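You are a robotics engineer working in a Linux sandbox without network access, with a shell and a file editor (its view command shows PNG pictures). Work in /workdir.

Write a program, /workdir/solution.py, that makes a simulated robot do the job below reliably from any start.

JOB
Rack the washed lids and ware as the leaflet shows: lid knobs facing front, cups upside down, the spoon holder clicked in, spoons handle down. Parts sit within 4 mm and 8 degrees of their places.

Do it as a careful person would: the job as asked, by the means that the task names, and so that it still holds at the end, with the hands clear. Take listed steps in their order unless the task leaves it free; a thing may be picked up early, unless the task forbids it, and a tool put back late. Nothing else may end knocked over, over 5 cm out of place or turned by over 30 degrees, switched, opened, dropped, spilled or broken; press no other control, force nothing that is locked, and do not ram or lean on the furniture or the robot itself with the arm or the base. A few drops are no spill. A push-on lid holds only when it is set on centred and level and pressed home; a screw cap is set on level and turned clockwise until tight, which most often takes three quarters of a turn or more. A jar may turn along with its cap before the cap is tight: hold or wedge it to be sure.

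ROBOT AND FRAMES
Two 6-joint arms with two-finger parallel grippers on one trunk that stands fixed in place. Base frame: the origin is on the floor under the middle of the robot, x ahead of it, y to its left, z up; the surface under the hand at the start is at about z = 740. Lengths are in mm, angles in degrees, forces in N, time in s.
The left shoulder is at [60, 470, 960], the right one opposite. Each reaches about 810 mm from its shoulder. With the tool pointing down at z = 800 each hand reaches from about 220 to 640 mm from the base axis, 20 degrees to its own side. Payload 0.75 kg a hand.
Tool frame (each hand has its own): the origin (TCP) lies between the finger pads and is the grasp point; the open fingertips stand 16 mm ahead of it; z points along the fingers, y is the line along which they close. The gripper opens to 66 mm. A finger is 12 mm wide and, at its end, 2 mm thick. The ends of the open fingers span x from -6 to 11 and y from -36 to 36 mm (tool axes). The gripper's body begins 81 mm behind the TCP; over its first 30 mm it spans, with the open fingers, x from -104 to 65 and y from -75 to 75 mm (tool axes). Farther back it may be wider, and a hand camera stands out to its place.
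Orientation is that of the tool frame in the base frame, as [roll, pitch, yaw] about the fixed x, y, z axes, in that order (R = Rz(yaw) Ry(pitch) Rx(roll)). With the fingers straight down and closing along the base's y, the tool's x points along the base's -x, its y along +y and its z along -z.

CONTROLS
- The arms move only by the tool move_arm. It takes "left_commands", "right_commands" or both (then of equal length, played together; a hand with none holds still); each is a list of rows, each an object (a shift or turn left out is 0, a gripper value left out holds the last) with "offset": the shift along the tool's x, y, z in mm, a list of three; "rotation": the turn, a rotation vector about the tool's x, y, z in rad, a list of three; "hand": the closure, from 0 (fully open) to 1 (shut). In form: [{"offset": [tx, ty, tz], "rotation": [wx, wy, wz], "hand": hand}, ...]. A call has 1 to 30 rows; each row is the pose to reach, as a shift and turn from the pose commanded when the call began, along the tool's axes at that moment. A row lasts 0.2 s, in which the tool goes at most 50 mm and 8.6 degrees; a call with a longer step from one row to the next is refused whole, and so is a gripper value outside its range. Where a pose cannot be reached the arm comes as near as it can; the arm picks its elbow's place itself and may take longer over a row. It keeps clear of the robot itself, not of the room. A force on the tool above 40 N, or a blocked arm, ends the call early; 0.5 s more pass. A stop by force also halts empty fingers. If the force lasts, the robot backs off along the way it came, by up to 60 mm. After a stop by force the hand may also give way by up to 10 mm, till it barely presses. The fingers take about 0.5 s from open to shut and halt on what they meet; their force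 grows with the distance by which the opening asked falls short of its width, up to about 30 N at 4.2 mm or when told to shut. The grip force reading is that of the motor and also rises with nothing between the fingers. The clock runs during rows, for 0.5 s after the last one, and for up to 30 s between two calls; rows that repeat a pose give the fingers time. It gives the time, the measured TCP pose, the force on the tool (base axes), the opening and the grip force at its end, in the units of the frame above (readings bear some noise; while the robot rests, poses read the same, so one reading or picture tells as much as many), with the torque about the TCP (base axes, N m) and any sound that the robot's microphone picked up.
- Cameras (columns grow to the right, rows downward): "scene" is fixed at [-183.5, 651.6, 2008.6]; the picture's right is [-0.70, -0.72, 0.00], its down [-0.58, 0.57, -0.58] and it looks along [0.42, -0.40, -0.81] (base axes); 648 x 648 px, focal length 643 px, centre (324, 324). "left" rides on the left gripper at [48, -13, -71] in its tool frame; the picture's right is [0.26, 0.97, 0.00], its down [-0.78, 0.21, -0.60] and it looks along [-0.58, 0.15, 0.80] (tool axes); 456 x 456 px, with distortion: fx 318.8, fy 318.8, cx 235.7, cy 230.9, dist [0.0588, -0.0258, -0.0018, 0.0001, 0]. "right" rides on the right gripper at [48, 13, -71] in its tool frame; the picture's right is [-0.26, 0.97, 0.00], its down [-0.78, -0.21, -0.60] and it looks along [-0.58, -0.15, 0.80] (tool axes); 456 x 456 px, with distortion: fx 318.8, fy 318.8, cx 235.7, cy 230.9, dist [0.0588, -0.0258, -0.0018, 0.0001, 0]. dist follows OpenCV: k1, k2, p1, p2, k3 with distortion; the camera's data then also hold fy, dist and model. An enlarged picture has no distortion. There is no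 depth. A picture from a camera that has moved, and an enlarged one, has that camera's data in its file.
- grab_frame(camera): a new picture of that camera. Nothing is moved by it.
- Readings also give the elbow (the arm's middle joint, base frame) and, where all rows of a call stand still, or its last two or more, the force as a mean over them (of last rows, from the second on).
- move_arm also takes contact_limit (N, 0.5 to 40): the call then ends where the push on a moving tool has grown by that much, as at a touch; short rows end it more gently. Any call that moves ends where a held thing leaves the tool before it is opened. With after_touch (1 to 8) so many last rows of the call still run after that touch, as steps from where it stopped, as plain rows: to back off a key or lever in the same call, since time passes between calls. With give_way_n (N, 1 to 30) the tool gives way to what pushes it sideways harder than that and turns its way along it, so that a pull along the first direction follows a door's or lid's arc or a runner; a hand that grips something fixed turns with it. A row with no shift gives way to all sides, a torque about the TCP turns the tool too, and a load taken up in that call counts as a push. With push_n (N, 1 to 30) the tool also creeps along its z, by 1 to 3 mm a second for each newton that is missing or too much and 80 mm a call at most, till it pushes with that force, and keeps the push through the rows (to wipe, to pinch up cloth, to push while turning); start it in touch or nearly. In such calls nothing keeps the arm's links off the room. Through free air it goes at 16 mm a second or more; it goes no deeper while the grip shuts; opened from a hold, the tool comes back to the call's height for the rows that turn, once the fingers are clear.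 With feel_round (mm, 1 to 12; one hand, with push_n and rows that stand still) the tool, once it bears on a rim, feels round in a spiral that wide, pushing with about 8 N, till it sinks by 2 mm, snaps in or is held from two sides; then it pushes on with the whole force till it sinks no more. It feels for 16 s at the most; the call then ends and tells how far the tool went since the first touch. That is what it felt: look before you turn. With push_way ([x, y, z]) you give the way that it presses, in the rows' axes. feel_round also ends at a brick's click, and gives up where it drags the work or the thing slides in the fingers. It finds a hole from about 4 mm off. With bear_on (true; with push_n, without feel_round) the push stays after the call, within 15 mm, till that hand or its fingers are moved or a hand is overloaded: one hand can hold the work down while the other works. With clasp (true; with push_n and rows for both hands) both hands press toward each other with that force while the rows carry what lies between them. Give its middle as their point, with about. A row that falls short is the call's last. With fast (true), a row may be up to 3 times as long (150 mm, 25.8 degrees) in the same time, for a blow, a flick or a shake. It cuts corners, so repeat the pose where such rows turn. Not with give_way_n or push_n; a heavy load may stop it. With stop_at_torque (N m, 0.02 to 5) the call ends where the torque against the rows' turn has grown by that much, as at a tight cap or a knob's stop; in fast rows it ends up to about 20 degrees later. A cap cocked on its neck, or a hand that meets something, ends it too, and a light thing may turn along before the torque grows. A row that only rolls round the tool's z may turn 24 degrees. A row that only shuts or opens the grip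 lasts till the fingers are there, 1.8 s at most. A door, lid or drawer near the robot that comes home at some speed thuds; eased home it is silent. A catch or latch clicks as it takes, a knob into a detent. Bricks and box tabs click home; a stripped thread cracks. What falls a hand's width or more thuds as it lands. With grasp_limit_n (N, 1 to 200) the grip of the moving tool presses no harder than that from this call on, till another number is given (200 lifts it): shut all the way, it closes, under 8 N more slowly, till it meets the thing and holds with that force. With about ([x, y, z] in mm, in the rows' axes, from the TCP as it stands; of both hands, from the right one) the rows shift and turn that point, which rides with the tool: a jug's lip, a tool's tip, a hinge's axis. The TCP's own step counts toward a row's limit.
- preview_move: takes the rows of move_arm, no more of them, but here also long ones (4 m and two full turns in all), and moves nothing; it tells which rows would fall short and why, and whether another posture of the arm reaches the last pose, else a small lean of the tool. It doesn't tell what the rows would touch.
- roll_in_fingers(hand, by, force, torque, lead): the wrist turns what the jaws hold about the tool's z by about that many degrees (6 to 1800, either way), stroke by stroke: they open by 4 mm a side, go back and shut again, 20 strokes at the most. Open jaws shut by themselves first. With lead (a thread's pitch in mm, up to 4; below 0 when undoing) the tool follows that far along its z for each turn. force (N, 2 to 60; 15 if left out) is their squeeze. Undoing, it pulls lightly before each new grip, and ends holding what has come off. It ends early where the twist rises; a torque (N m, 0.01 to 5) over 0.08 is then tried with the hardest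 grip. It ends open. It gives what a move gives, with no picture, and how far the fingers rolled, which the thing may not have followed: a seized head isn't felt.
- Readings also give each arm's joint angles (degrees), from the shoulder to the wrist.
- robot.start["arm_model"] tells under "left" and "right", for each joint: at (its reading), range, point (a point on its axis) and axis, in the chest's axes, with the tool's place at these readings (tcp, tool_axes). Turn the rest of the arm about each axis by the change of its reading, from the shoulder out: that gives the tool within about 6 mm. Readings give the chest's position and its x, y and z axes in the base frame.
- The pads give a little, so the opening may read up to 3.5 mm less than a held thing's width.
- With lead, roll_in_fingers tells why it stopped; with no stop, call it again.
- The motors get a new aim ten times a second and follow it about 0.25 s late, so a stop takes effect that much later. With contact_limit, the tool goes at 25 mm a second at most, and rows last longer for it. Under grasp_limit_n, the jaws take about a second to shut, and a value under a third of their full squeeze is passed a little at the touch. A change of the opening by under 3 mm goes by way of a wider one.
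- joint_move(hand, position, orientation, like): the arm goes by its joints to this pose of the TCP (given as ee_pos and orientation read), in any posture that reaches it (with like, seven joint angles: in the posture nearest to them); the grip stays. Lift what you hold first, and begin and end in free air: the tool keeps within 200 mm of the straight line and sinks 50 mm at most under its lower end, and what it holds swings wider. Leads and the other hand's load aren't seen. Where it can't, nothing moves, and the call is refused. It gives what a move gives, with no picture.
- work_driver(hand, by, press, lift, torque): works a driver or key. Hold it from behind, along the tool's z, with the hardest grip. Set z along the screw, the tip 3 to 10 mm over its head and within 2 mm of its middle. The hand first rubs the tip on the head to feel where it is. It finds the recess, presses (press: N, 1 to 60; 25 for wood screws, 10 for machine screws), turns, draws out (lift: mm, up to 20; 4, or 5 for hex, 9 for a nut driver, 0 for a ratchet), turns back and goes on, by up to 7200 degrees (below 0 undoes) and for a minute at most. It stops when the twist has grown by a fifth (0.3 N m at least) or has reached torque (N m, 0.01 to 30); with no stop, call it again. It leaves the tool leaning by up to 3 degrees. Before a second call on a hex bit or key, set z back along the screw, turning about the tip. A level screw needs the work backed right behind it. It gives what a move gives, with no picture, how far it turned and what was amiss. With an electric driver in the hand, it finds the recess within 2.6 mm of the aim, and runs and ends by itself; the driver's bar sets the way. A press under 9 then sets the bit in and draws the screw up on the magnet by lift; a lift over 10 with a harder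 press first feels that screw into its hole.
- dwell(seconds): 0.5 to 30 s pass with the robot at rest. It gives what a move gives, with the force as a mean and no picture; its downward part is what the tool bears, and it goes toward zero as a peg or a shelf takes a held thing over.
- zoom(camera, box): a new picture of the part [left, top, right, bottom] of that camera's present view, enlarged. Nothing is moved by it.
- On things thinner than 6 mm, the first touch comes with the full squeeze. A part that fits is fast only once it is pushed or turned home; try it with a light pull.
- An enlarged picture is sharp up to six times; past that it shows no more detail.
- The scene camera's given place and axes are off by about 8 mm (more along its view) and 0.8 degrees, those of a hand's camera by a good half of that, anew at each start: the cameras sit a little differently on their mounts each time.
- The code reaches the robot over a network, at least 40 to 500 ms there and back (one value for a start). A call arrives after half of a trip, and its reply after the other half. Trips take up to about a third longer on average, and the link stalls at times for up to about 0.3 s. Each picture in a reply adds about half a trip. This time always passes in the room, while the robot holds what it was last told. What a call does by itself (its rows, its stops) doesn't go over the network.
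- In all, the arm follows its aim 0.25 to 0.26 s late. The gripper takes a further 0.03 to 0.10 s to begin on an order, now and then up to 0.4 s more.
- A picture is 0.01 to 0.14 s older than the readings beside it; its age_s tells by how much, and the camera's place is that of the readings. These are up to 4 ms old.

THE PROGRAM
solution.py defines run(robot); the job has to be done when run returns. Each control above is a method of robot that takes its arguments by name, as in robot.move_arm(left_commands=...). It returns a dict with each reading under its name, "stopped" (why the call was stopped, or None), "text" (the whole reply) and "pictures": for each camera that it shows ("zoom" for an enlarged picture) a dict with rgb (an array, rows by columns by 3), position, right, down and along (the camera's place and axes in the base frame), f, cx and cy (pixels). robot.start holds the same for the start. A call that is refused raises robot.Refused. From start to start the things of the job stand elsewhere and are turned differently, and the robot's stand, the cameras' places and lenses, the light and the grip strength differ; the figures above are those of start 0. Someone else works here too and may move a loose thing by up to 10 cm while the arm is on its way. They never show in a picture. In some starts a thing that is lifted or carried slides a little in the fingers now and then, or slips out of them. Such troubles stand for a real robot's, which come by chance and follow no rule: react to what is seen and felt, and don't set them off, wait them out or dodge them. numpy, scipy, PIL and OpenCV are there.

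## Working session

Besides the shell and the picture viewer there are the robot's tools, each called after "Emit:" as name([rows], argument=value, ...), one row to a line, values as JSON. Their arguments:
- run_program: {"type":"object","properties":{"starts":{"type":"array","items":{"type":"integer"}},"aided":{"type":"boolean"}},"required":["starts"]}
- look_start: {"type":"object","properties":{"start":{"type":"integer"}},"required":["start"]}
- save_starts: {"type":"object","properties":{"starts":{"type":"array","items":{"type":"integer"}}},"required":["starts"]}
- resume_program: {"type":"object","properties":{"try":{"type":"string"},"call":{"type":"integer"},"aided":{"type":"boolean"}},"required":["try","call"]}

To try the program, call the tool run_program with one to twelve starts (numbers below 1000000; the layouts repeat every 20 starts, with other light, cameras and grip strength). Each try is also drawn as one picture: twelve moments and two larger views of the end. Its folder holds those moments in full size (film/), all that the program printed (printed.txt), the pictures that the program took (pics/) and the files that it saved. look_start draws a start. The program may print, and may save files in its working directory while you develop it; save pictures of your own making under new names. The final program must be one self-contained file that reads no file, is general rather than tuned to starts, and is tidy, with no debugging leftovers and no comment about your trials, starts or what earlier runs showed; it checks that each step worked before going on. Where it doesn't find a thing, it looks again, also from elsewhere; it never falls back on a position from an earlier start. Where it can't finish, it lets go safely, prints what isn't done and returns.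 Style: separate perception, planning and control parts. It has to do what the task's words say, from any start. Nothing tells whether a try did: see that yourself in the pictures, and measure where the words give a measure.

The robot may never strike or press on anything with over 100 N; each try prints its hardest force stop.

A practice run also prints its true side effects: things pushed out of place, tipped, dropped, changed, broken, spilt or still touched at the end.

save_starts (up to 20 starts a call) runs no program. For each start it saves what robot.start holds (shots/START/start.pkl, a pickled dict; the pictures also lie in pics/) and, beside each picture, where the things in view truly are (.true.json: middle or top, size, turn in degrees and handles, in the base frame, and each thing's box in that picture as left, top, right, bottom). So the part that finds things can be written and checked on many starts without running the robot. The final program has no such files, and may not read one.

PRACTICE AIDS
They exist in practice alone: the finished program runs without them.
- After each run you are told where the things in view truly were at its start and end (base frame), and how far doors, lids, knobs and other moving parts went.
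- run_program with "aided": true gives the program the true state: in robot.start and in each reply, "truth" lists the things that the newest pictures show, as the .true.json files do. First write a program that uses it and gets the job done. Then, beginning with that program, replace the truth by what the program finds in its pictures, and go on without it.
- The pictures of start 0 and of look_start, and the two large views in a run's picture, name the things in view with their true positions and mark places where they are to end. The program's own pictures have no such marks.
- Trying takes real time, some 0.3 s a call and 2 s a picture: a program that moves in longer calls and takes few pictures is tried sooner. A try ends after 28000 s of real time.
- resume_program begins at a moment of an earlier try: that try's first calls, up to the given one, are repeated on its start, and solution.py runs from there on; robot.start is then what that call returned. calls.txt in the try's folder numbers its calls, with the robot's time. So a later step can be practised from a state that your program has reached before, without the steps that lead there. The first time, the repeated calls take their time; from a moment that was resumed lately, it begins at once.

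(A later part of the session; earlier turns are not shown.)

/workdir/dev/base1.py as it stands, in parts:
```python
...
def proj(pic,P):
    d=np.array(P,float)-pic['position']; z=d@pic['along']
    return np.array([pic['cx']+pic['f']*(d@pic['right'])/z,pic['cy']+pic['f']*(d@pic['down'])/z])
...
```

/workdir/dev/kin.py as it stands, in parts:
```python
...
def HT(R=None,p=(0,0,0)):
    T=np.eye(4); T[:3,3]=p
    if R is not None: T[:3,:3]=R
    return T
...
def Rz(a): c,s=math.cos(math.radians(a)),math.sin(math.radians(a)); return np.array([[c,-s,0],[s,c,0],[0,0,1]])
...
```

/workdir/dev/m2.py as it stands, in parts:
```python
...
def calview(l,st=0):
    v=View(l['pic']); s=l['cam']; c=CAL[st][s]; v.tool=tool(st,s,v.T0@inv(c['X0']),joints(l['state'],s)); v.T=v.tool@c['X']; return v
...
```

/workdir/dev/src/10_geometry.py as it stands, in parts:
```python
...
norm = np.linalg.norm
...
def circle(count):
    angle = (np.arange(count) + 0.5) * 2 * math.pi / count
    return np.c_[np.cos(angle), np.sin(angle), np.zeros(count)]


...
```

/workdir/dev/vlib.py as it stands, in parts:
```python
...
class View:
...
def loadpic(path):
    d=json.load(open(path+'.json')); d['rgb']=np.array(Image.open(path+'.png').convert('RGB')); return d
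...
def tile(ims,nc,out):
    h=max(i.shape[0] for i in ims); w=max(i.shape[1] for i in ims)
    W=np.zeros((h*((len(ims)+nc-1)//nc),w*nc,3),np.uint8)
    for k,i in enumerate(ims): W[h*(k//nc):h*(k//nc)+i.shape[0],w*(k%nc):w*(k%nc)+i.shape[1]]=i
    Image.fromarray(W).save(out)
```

View /tmp/a.png

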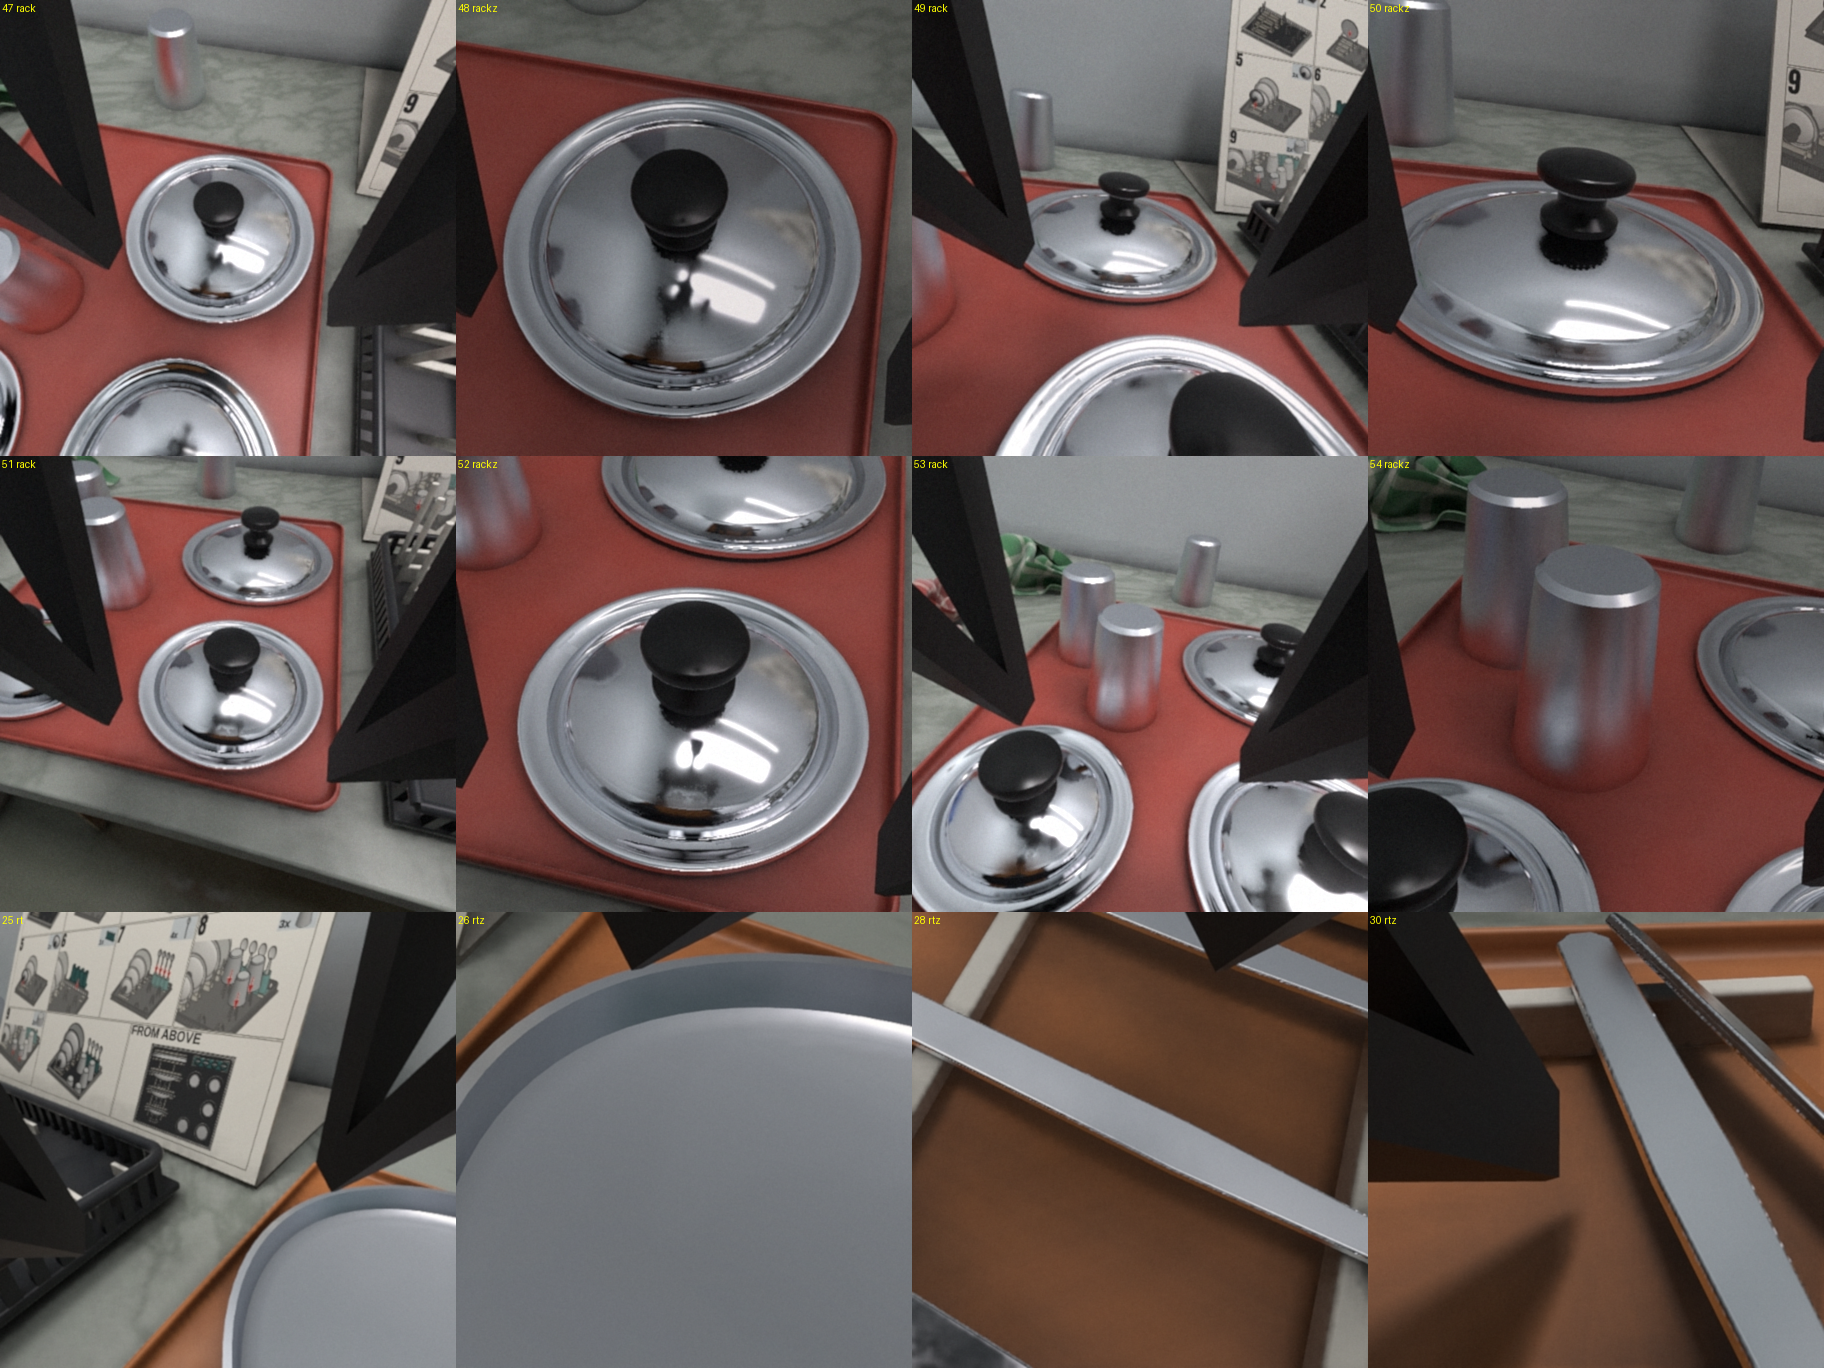

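View /tmp/b.png

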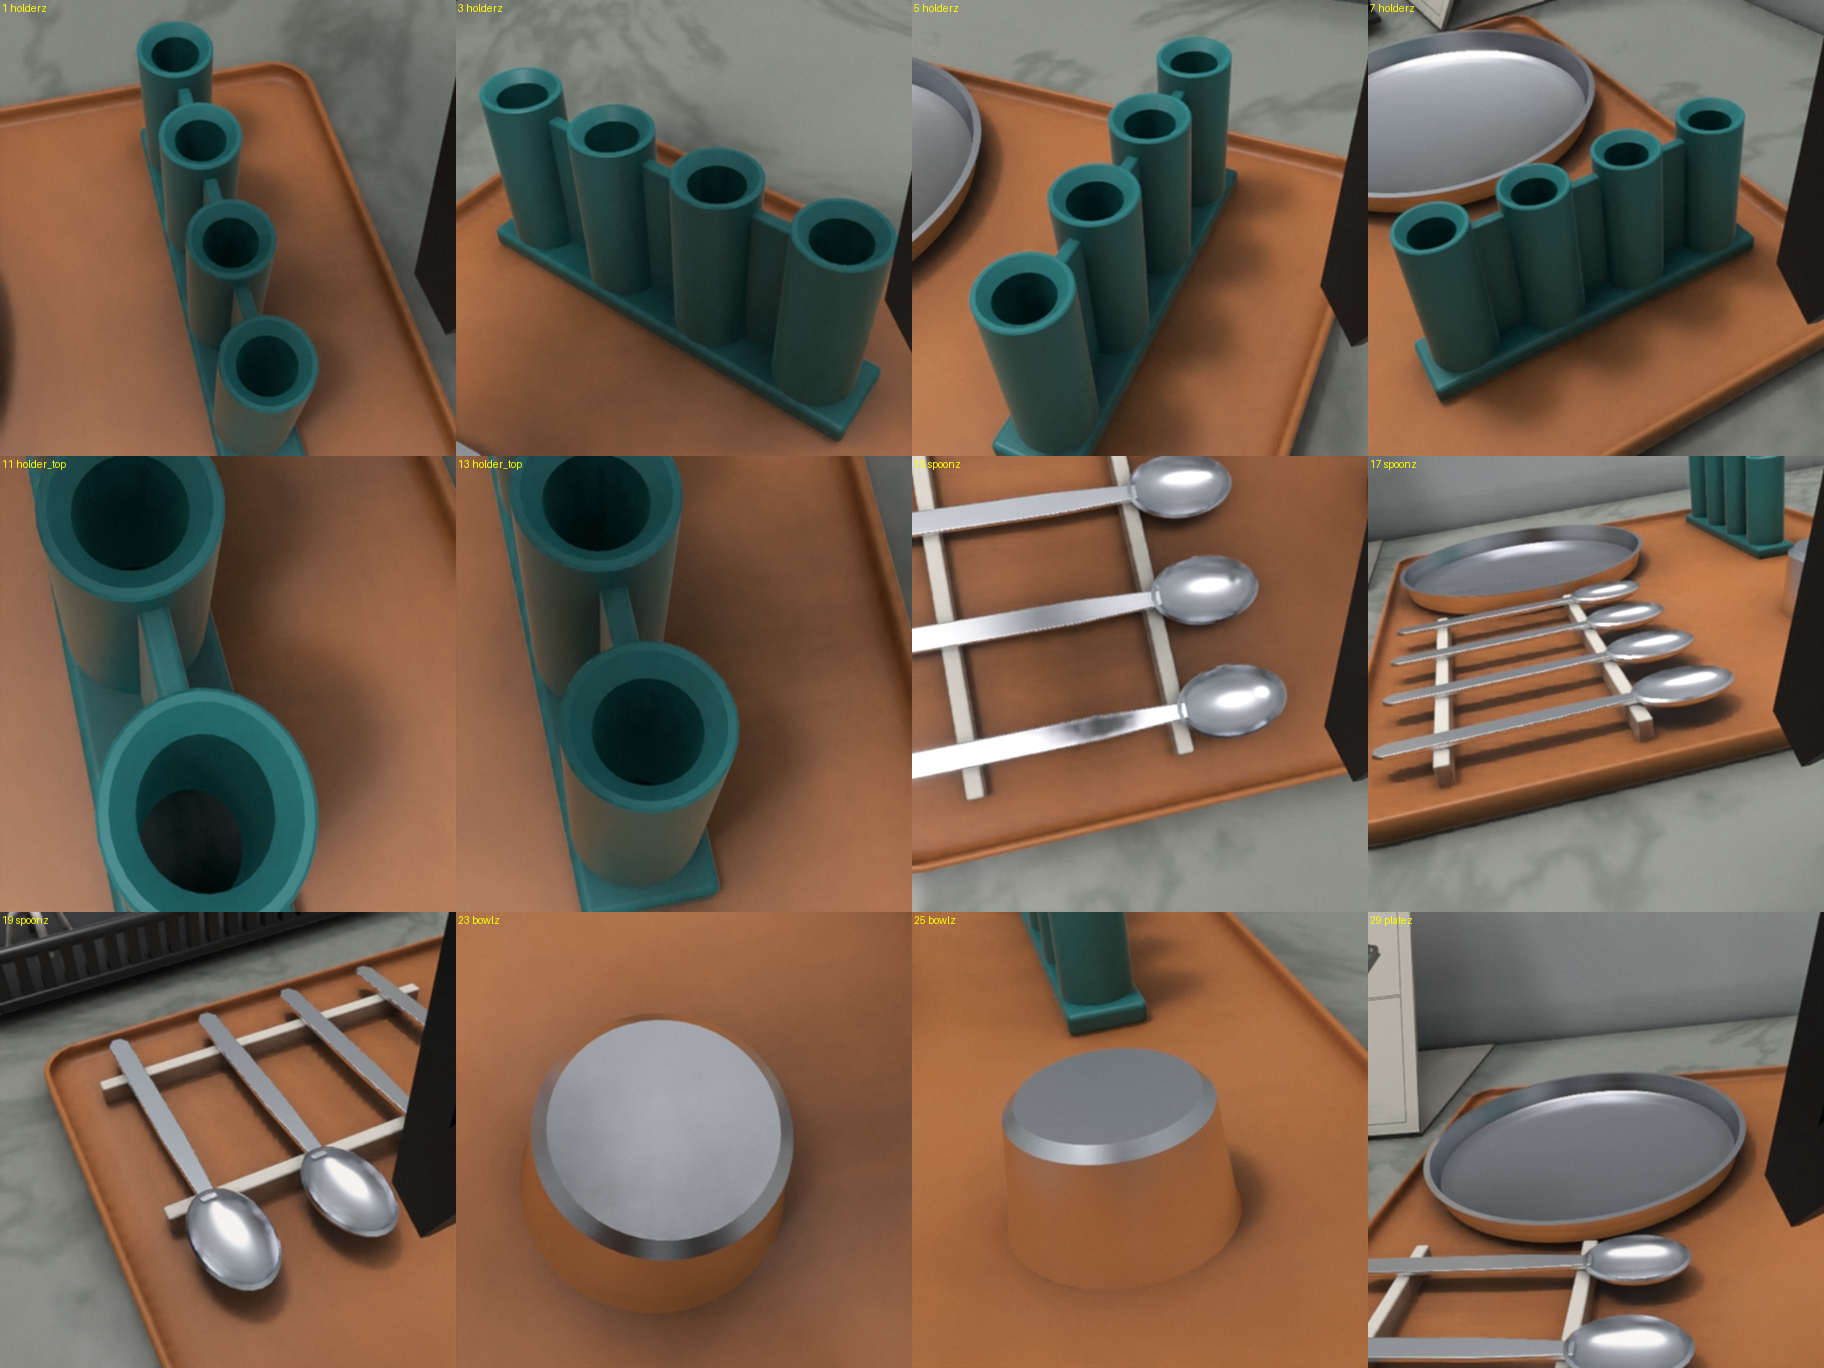

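```bash
cd /workdir/dev; cat > p1.py <<'E'
from m2 import *
L4=pickle.load(open('/workdir/runs/004_start0/log.pkl','rb')); L6=pickle.load(open('/workdir/runs/006_start0/log.pkl','rb'))
TR=pickle.load(open('/workdir/shots/0/start.pkl','rb'))
TR=json.load(open('/workdir/shots/0/pics/000_scene.true.json'))
def ringmap(V,c,R,Z):
    a=np.arange(120)*np.pi/60; m=np.c_[np.cos(a),np.sin(a),0*a]; out=0
    rr,zz=np.meshgrid(R,Z)
    for v in V:
        g=cv2.GaussianBlur(v.rgb.astype(np.float32),(0,0),.8); gx=cv2.Sobel(g,cv2.CV_32F,1,0)/8; gy=cv2.Sobel(g,cv2.CV_32F,0,1)/8
        P=np.array(c)+rr[...,None,None]*m+zz[...,None,None]*np.array([0,0,1.]); u=v.proj(P).astype(np.float32).reshape(-1,120,2)
        t=np.roll(u,-1,1)-np.roll(u,1,1); n=t[...,::-1]*[1,-1]; n/=np.linalg.norm(n,axis=2,keepdims=True)+1e-9
        e=np.linalg.norm(cv2.remap(gx,u[...,0],u[...,1],1)*n[...,:1]+cv2.remap(gy,u[...,0],u[...,1],1)*n[...,1:],axis=2)
        out=out+np.tanh(e/8).mean(1).reshape(rr.shape)
    return out/len(V)
def peaks(M,R,Z,k=8):
    from scipy.ndimage import maximum_filter
    j,i=np.where(M==maximum_filter(M,9)); o=np.argsort(-M[j,i])[:k]
    return [(round(float(R[i[q]]),2),round(float(Z[j[q]]),2),round(float(M[j[q],i[q]]),2)) for q in o]
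def best(V,c,R,Z,name):
    c=np.array(c,float); M=ringmap(V,c,R,Z); r,z,_=peaks(M,R,Z)[0]
    for st in(.5,.25):
        b=max((ringmap(V,c+[x,y,0],r+np.arange(-.75,.8,.25),z+np.arange(-1,1.1,.25)).max(),x,y) for x in np.arange(-3,4)*st for y in np.arange(-3,4)*st); c+=[b[1],b[2],0]
    M=ringmap(V,c,R,Z); print(name,c,peaks(M,R,Z)); return c,M
if __name__=='__main__':
    for t in TR if isinstance(TR,list) else TR['things']: print({k:v for k,v in t.items() if k!='box'})
    cv=lambda L,idx:[calview(L[i]) for i in idx]
    best(cv(L4,[47,48,49,50,51]),[578,380,744],np.arange(10,92,.5),np.arange(0,58,.5),'large')
    best(cv(L4,[51,52,53]),[390,367,744],np.arange(10,80,.5),np.arange(0,58,.5),'medium')
    best(cv(L4,[53,54]),[482,506,744],np.arange(15,34,.25),np.arange(70,90,.25),'tumbler')
    best(cv(L6,[22,23,24,25]),[434,-424,744],np.arange(15,34,.25),np.arange(-3,40,.25),'bowl')
    best(cv(L6,[26,27,28,29]),[603,-280,744],np.arange(70,92,.25),np.arange(-3,22,.25),'plate')
    for x in(-54,-18,18,54): best(cv(L6,[1,3,5,7,9]),[603+x,-446,744],np.arange(5,16,.25),np.arange(55,70,.25),'tube')
E
python3 p1.py
```

```text
left [[0.2556, -0.7761, -0.5766, 48.3411], [0.9668, 0.2051, 0.1525, -12.5496], [-0.0001, -0.5964, 0.8027, -70.9854], [0.0, 0.0, 0.0, 1.0]] [0.46 0.37 0.47 0.07 0.06 0.06]
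right [[-0.2564, -0.7755, -0.577, 48.0379], [0.9666, -0.2059, -0.1527, 12.914], [-0.0004, -0.5969, 0.8023, -70.6096], [0.0, 0.0, 0.0, 1.0]] [0.28 0.3  0.32 0.06 0.05 0.06]
{'name': 'draining rack', 'centre': [464.0, 62.0, 786.0], 'size': [380.0, 300.0, 93.0], 'yaw': -89.0, 'tilt': 0, 'foot_top_z': [740.0, 833.0]}
{'name': 'side plate', 'centre': [603.0, -280.0, 752.0], 'size': [176.0, 176.0, 16.0], 'yaw': -91.0, 'tilt': 0, 'foot_top_z': [744.0, 760.0]}
{'name': 'large pot lid', 'centre': [578.0, 380.0, 771.0], 'size': [172.0, 172.0, 54.0], 'yaw': -89.0, 'tilt': 0, 'foot_top_z': [744.0, 798.0], 'handles': [[578.0, 380.0, 790.0]]}
{'name': 'medium pot lid', 'centre': [390.0, 367.0, 770.0], 'size': [148.0, 148.0, 52.0], 'yaw': -89.0, 'tilt': 0, 'foot_top_z': [744.0, 796.0], 'handles': [[390.0, 367.0, 788.0]]}
{'name': 'small pot lid', 'centre': [377.0, 534.0, 769.0], 'size': [124.0, 124.0, 49.0], 'yaw': -89.0, 'tilt': 0, 'foot_top_z': [744.0, 793.0], 'handles': [[377.0, 534.0, 786.0]]}
{'name': 'tea tumbler', 'centre': [751.0, 474.0, 782.0], 'size': [62.0, 62.0, 85.0], 'yaw': -30.0, 'tilt': 0, 'foot_top_z': [740.0, 825.0]}
{'name': 'tea tumbler', 'centre': [551.0, 563.0, 786.0], 'size': [62.0, 62.0, 85.0], 'yaw': -89.0, 'tilt': 0, 'foot_top_z': [744.0, 829.0]}
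{'name': 'tea tumbler', 'centre': [482.0, 506.0, 786.0], 'size': [62.0, 62.0, 85.0], 'yaw': -89.0, 'tilt': 0, 'foot_top_z': [744.0, 829.0]}
{'name': 'chutney bowl', 'centre': [434.0, -424.0, 761.0], 'size': [58.0, 58.0, 34.0], 'yaw': -33.0, 'tilt': 0, 'foot_top_z': [744.0, 778.0]}
{'name': 'chutney bowl', 'centre': [442.0, -543.0, 757.0], 'size': [58.0, 58.0, 34.0], 'yaw': 129.0, 'tilt': 0, 'foot_top_z': [740.0, 774.0]}
{'name': 'dessert spoon', 'centre': [367.0, -262.0, 754.0], 'size': [141.0, 27.0, 6.0], 'yaw': -91.0, 'tilt': 0, 'foot_top_z': [751.0, 757.0]}
{'name': 'dessert spoon', 'centre': [410.0, -263.0, 754.0], 'size': [141.0, 27.0, 6.0], 'yaw': -91.0, 'tilt': 0, 'foot_top_z': [751.0, 757.0]}
{'name': 'dessert spoon', 'centre': [453.0, -264.0, 754.0], 'size': [141.0, 27.0, 6.0], 'yaw': -91.0, 'tilt': 0, 'foot_top_z': [751.0, 757.0]}
{'name': 'dessert spoon', 'centre': [496.0, -265.0, 754.0], 'size': [141.0, 27.0, 6.0], 'yaw': -91.0, 'tilt': 0, 'foot_top_z': [751.0, 757.0]}
{'name': 'spoon holder', 'centre': [603.0, -446.0, 777.0], 'size': [141.0, 27.0, 66.0], 'yaw': -1.0, 'tilt': 0, 'foot_top_z': [744.0, 810.0]}
{'name': 'orange tray', 'centre': [515.0, -344.0, 747.0], 'size': [330.0, 370.0, 14.0], 'yaw': -91.0, 'tilt': 0, 'foot_top_z': [740.0, 754.0]}
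large [576.75 379.   744.  ] [(85.0, 7.0, 0.9), (20.5, 50.0, 0.87), (15.5, 10.5, 0.78), (73.0, 4.5, 0.78), (71.5, 14.5, 0.78), (64.5, 9.0, 0.77), (69.5, 1.5, 0.74), (69.5, 4.5, 0.73)]
medium [389.75 366.   744.  ] [(74.0, 5.0, 0.77), (21.0, 45.5, 0.75), (15.5, 11.0, 0.71), (62.0, 4.5, 0.71), (60.0, 9.5, 0.68), (58.0, 0.5, 0.64), (52.5, 10.0, 0.64), (55.0, 16.5, 0.63)]
tumbler [481.75 506.   744.  ] [(23.25, 83.0, 0.81), (20.0, 85.25, 0.78), (15.0, 76.75, 0.48), (27.5, 89.75, 0.42), (32.0, 88.25, 0.42), (33.75, 89.75, 0.38), (15.0, 72.75, 0.37), (24.5, 71.25, 0.36)]
bowl [ 433.   -425.25  744.  ] [(24.75, 31.25, 0.79), (22.0, 34.25, 0.73), (21.5, 37.0, 0.63), (28.75, 0.0, 0.42), (28.25, 4.0, 0.4), (31.0, 2.25, 0.38), (26.5, 3.75, 0.34), (20.0, 27.25, 0.34)]
plate [ 603.25 -281.25  744.  ] [(88.0, 15.25, 0.98), (84.75, 15.75, 0.91), (82.25, 2.5, 0.89), (78.25, 6.5, 0.77), (86.0, -1.0, 0.76), (85.5, 0.75, 0.75), (91.5, 6.25, 0.59), (79.0, -1.5, 0.58)]
tube [ 550.  -446.5  744. ] [(7.75, 62.25, 0.99), (12.5, 64.75, 0.96), (12.75, 57.25, 0.46)]
tube [ 586.   -447.25  744.  ] [(7.75, 62.0, 0.99), (12.5, 64.75, 0.96), (12.75, 57.75, 0.46), (6.0, 69.75, 0.41)]
tube [ 621.75 -447.75  744.  ] [(7.75, 62.5, 0.99), (12.5, 64.75, 0.98), (5.25, 69.75, 0.49), (13.0, 58.0, 0.48), (5.0, 55.0, 0.31)]
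tube [ 658.   -448.25  744.  ] [(7.75, 62.5, 0.98), (12.5, 64.5, 0.97), (11.0, 65.75, 0.92), (5.25, 69.5, 0.55), (12.5, 58.5, 0.55), (5.0, 55.5, 0.42)]
```

```bash
cd /workdir/dev; cat > p2.py <<'E'
from p1 import *
def rect(v,T,xr,yr,s,step=10):
    X,Y=np.meshgrid(np.arange(xr[0],xr[1],1/s),np.arange(yr[1],yr[0],-1/s)); u=v.proj(app(T,np.stack([X,Y,0*X],-1))).astype(np.float32)
    im=cv2.remap(v.rgb,u[...,0],u[...,1],cv2.INTER_CUBIC)
    for x in range(int(np.ceil(xr[0]/step))*step,xr[1],step):
        for y in range(int(np.ceil(yr[0]/step))*step,yr[1],step): cv2.circle(im,(int((x-xr[0])*s),int((yr[1]-y)*s)),1,(0,255,0),-1)
        cv2.putText(im,str(x),(int((x-xr[0])*s),10),0,.35,(255,255,0))
    for y in range(int(np.ceil(yr[0]/step))*step,yr[1],step): cv2.putText(im,str(y),(0,int((yr[1]-y)*s)),0,.35,(255,255,0))
    return im
if __name__=='__main__':
  T=HT(Rz(-91),[367,-263,753.5]); ims=[rect(calview(L6[i]),T,(-80,80),(-20,20),8) for i in(14,15,19,21)]
  ims.append(rect(calview(L6[17]),T@HT(Rot.from_euler('x',-90,degrees=True).as_matrix())@HT(np.diag([1,-1,-1.])),(-80,80),(-20,20),8))
  tile(ims,1,'/tmp/a.png')
E
python3 p2.py
```

```text
left [[0.2556, -0.7761, -0.5766, 48.3411], [0.9668, 0.2051, 0.1525, -12.5496], [-0.0001, -0.5964, 0.8027, -70.9854], [0.0, 0.0, 0.0, 1.0]] [0.46 0.37 0.47 0.07 0.06 0.06]
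right [[-0.2564, -0.7755, -0.577, 48.0379], [0.9666, -0.2059, -0.1527, 12.914], [-0.0004, -0.5969, 0.8023, -70.6096], [0.0, 0.0, 0.0, 1.0]] [0.28 0.3  0.32 0.06 0.05 0.06]
```

View /tmp/a.png

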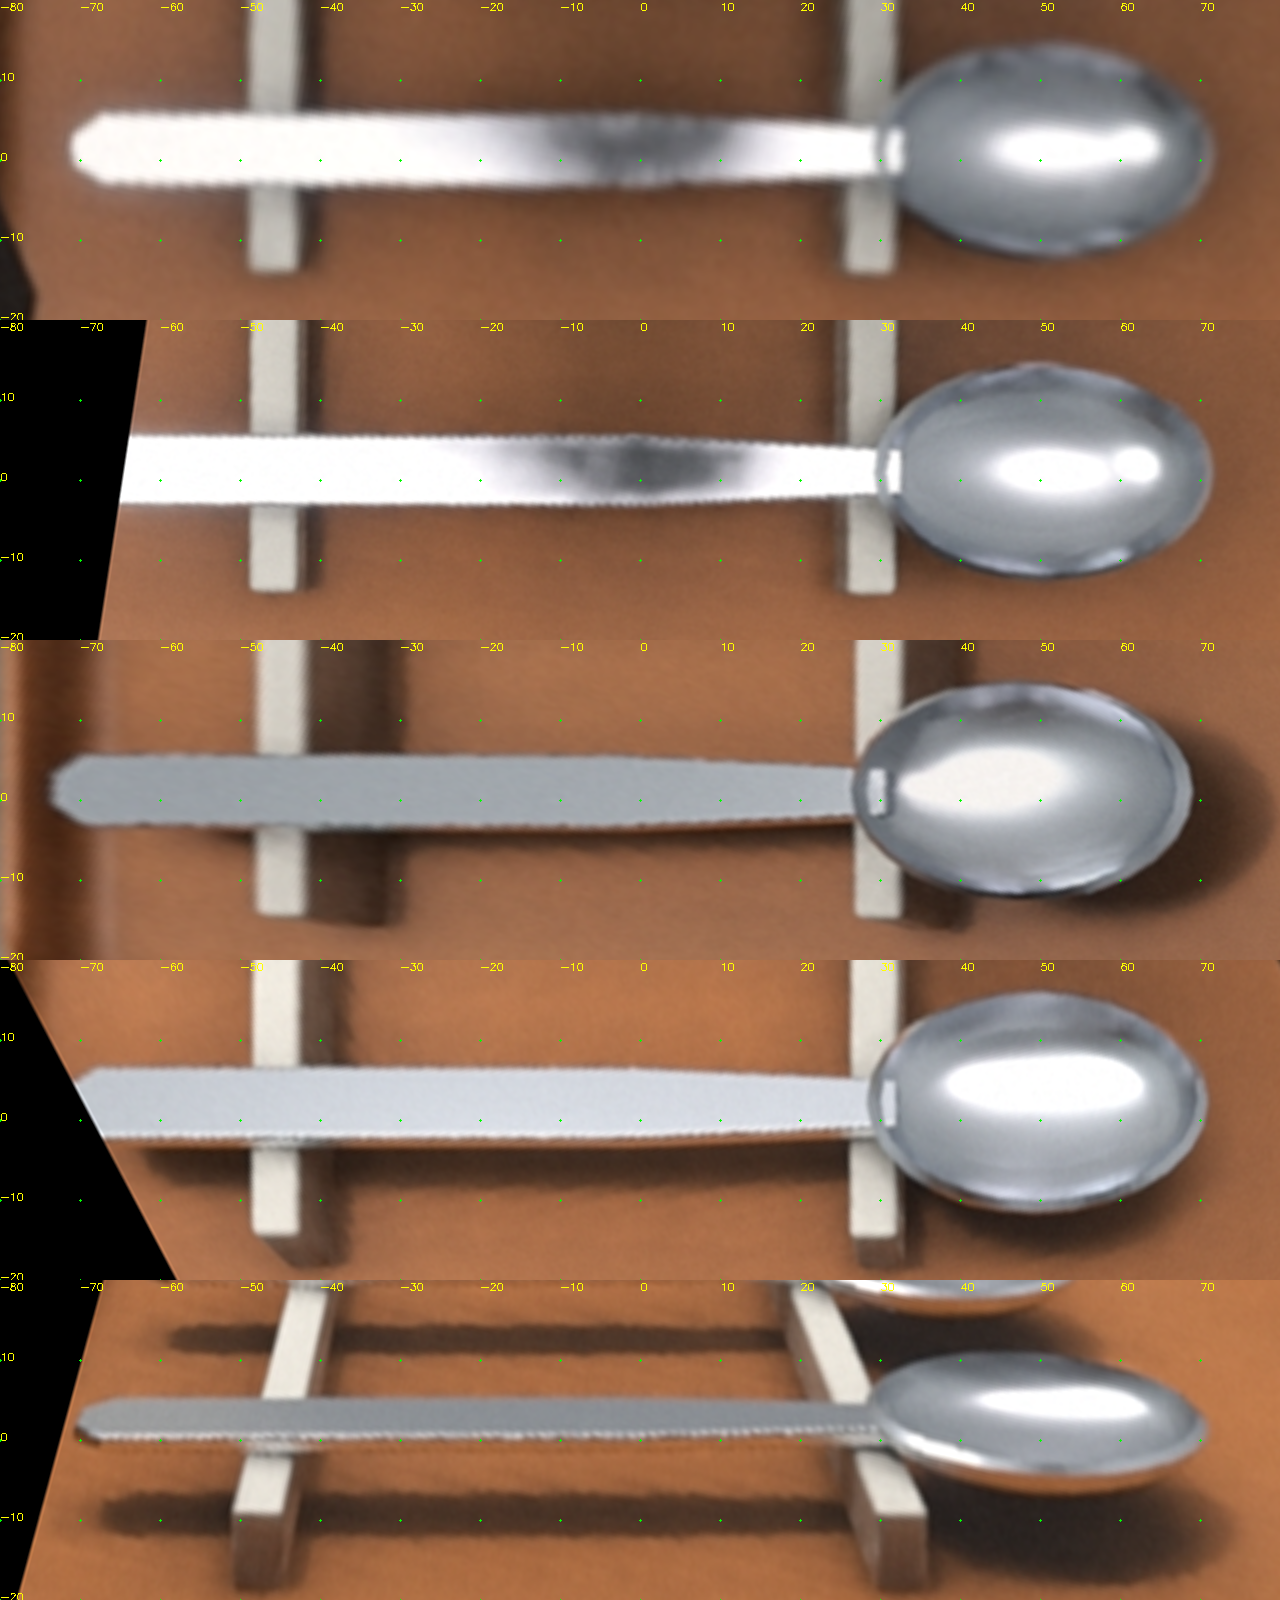

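```bash
cd /workdir/dev; cat > p3.py <<'E'
from p2 import *
import glob
ims=[]
for st in (0,1,2,3,4,5,6,7,8,9,10,11):
    v=View(loadpic(f'/workdir/shots/{st}/pics/000_scene')); tr=json.load(open(f'/workdir/shots/{st}/pics/000_scene.true.json'))
    r=[t for t in tr if t['name']=='draining rack'][0]; T=HT(Rz(r['yaw']+90),r['centre'][:2]+[740])
    ims.append(rect(v,T@HT(Rz(-90)),(-350,350),(-200,450),.6,50))
tile(ims,4,'/tmp/a.png')
ims=[]
for st in (0,1,2,3,4,5,6,7,8,9,10,11):
    v=View(loadpic(f'/workdir/shots/{st}/pics/000_scene'))
    im=rect(v,HT(Rz(-90),[0,0,833]),(-750,750),(-300,350),.4,100); ims.append((255*(im/255.)**.6).astype(np.uint8))
tile(ims,3,'/tmp/b.png')
E
python3 p3.py
```

```text
left [[0.2556, -0.7761, -0.5766, 48.3411], [0.9668, 0.2051, 0.1525, -12.5496], [-0.0001, -0.5964, 0.8027, -70.9854], [0.0, 0.0, 0.0, 1.0]] [0.46 0.37 0.47 0.07 0.06 0.06]
right [[-0.2564, -0.7755, -0.577, 48.0379], [0.9666, -0.2059, -0.1527, 12.914], [-0.0004, -0.5969, 0.8023, -70.6096], [0.0, 0.0, 0.0, 1.0]] [0.28 0.3  0.32 0.06 0.05 0.06]Traceback (most recent call last):
  File "/workdir/dev/p3.py", line 6, in <module>
    r=[t for t in tr if t['name']=='draining rack'][0]; T=HT(Rz(r['yaw']+90),r['centre'][:2]+[740])
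                        ~^^^^^^^^
TypeError: string indices must be integers, not 'str'
```

View /tmp/a.png

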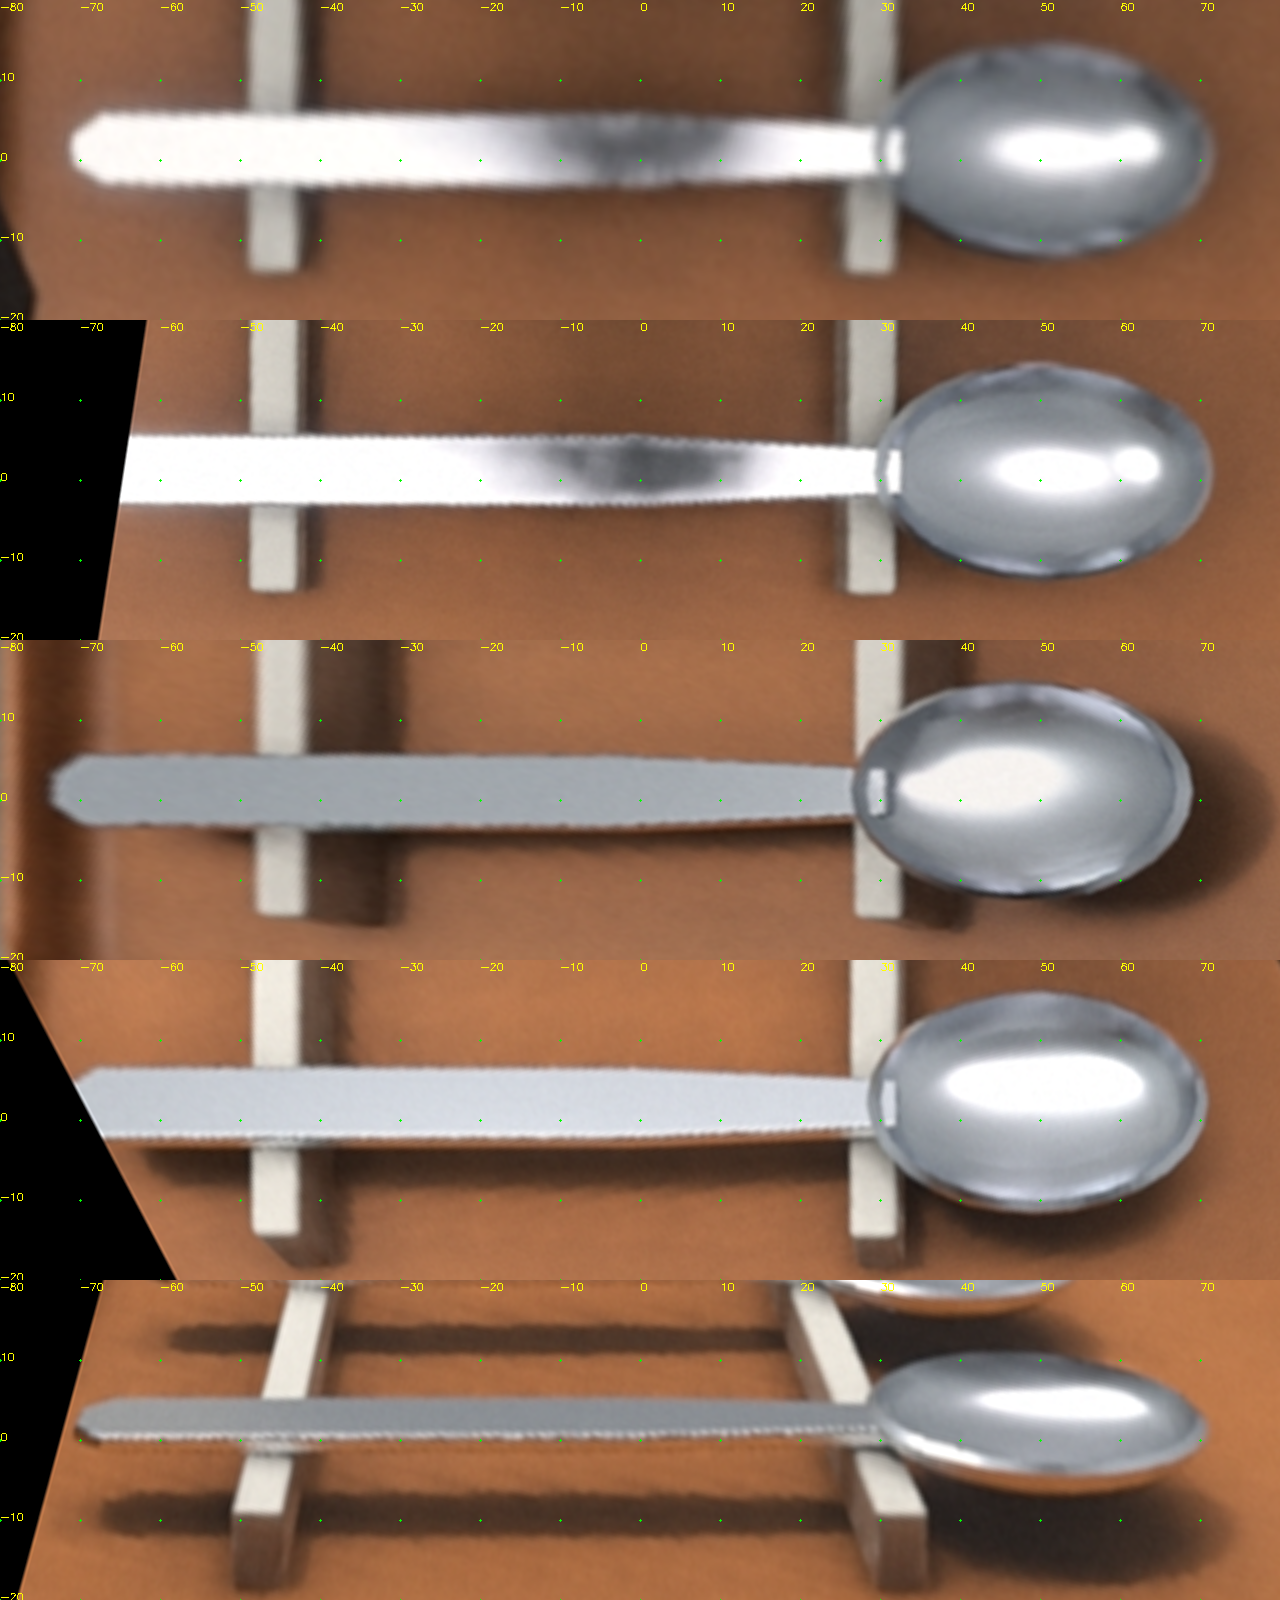

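View /tmp/b.png

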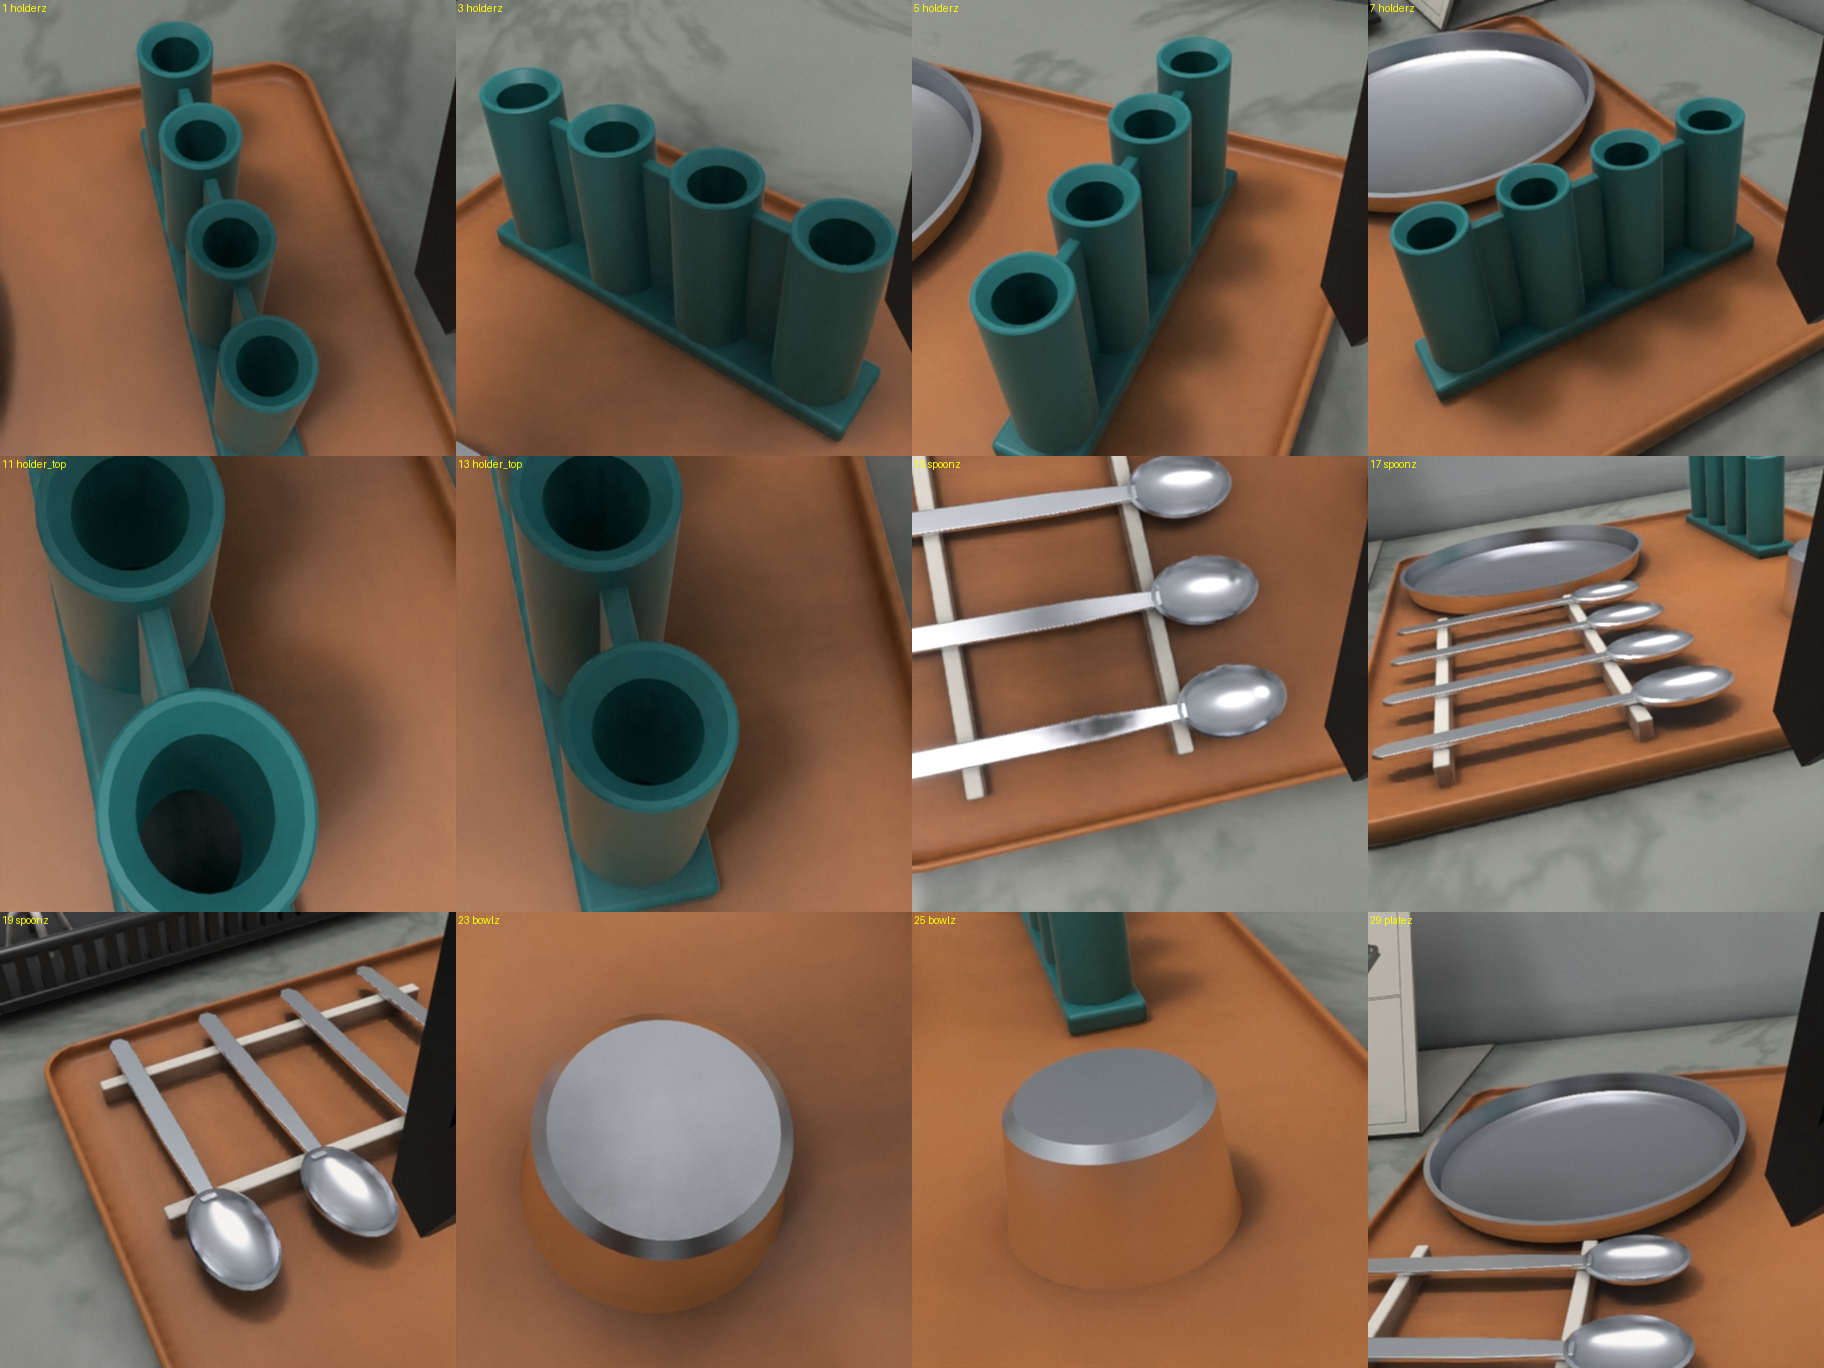

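```bash
cd /workdir/dev; sed -i "s/true.json'))$/true.json'))['things']/" p3.py; python3 p3.py 2>&1 | tail -3
```

```text
left [[0.2556, -0.7761, -0.5766, 48.3411], [0.9668, 0.2051, 0.1525, -12.5496], [-0.0001, -0.5964, 0.8027, -70.9854], [0.0, 0.0, 0.0, 1.0]] [0.46 0.37 0.47 0.07 0.06 0.06]
right [[-0.2564, -0.7755, -0.577, 48.0379], [0.9666, -0.2059, -0.1527, 12.914], [-0.0004, -0.5969, 0.8023, -70.6096], [0.0, 0.0, 0.0, 1.0]] [0.28 0.3  0.32 0.06 0.05 0.06]
```

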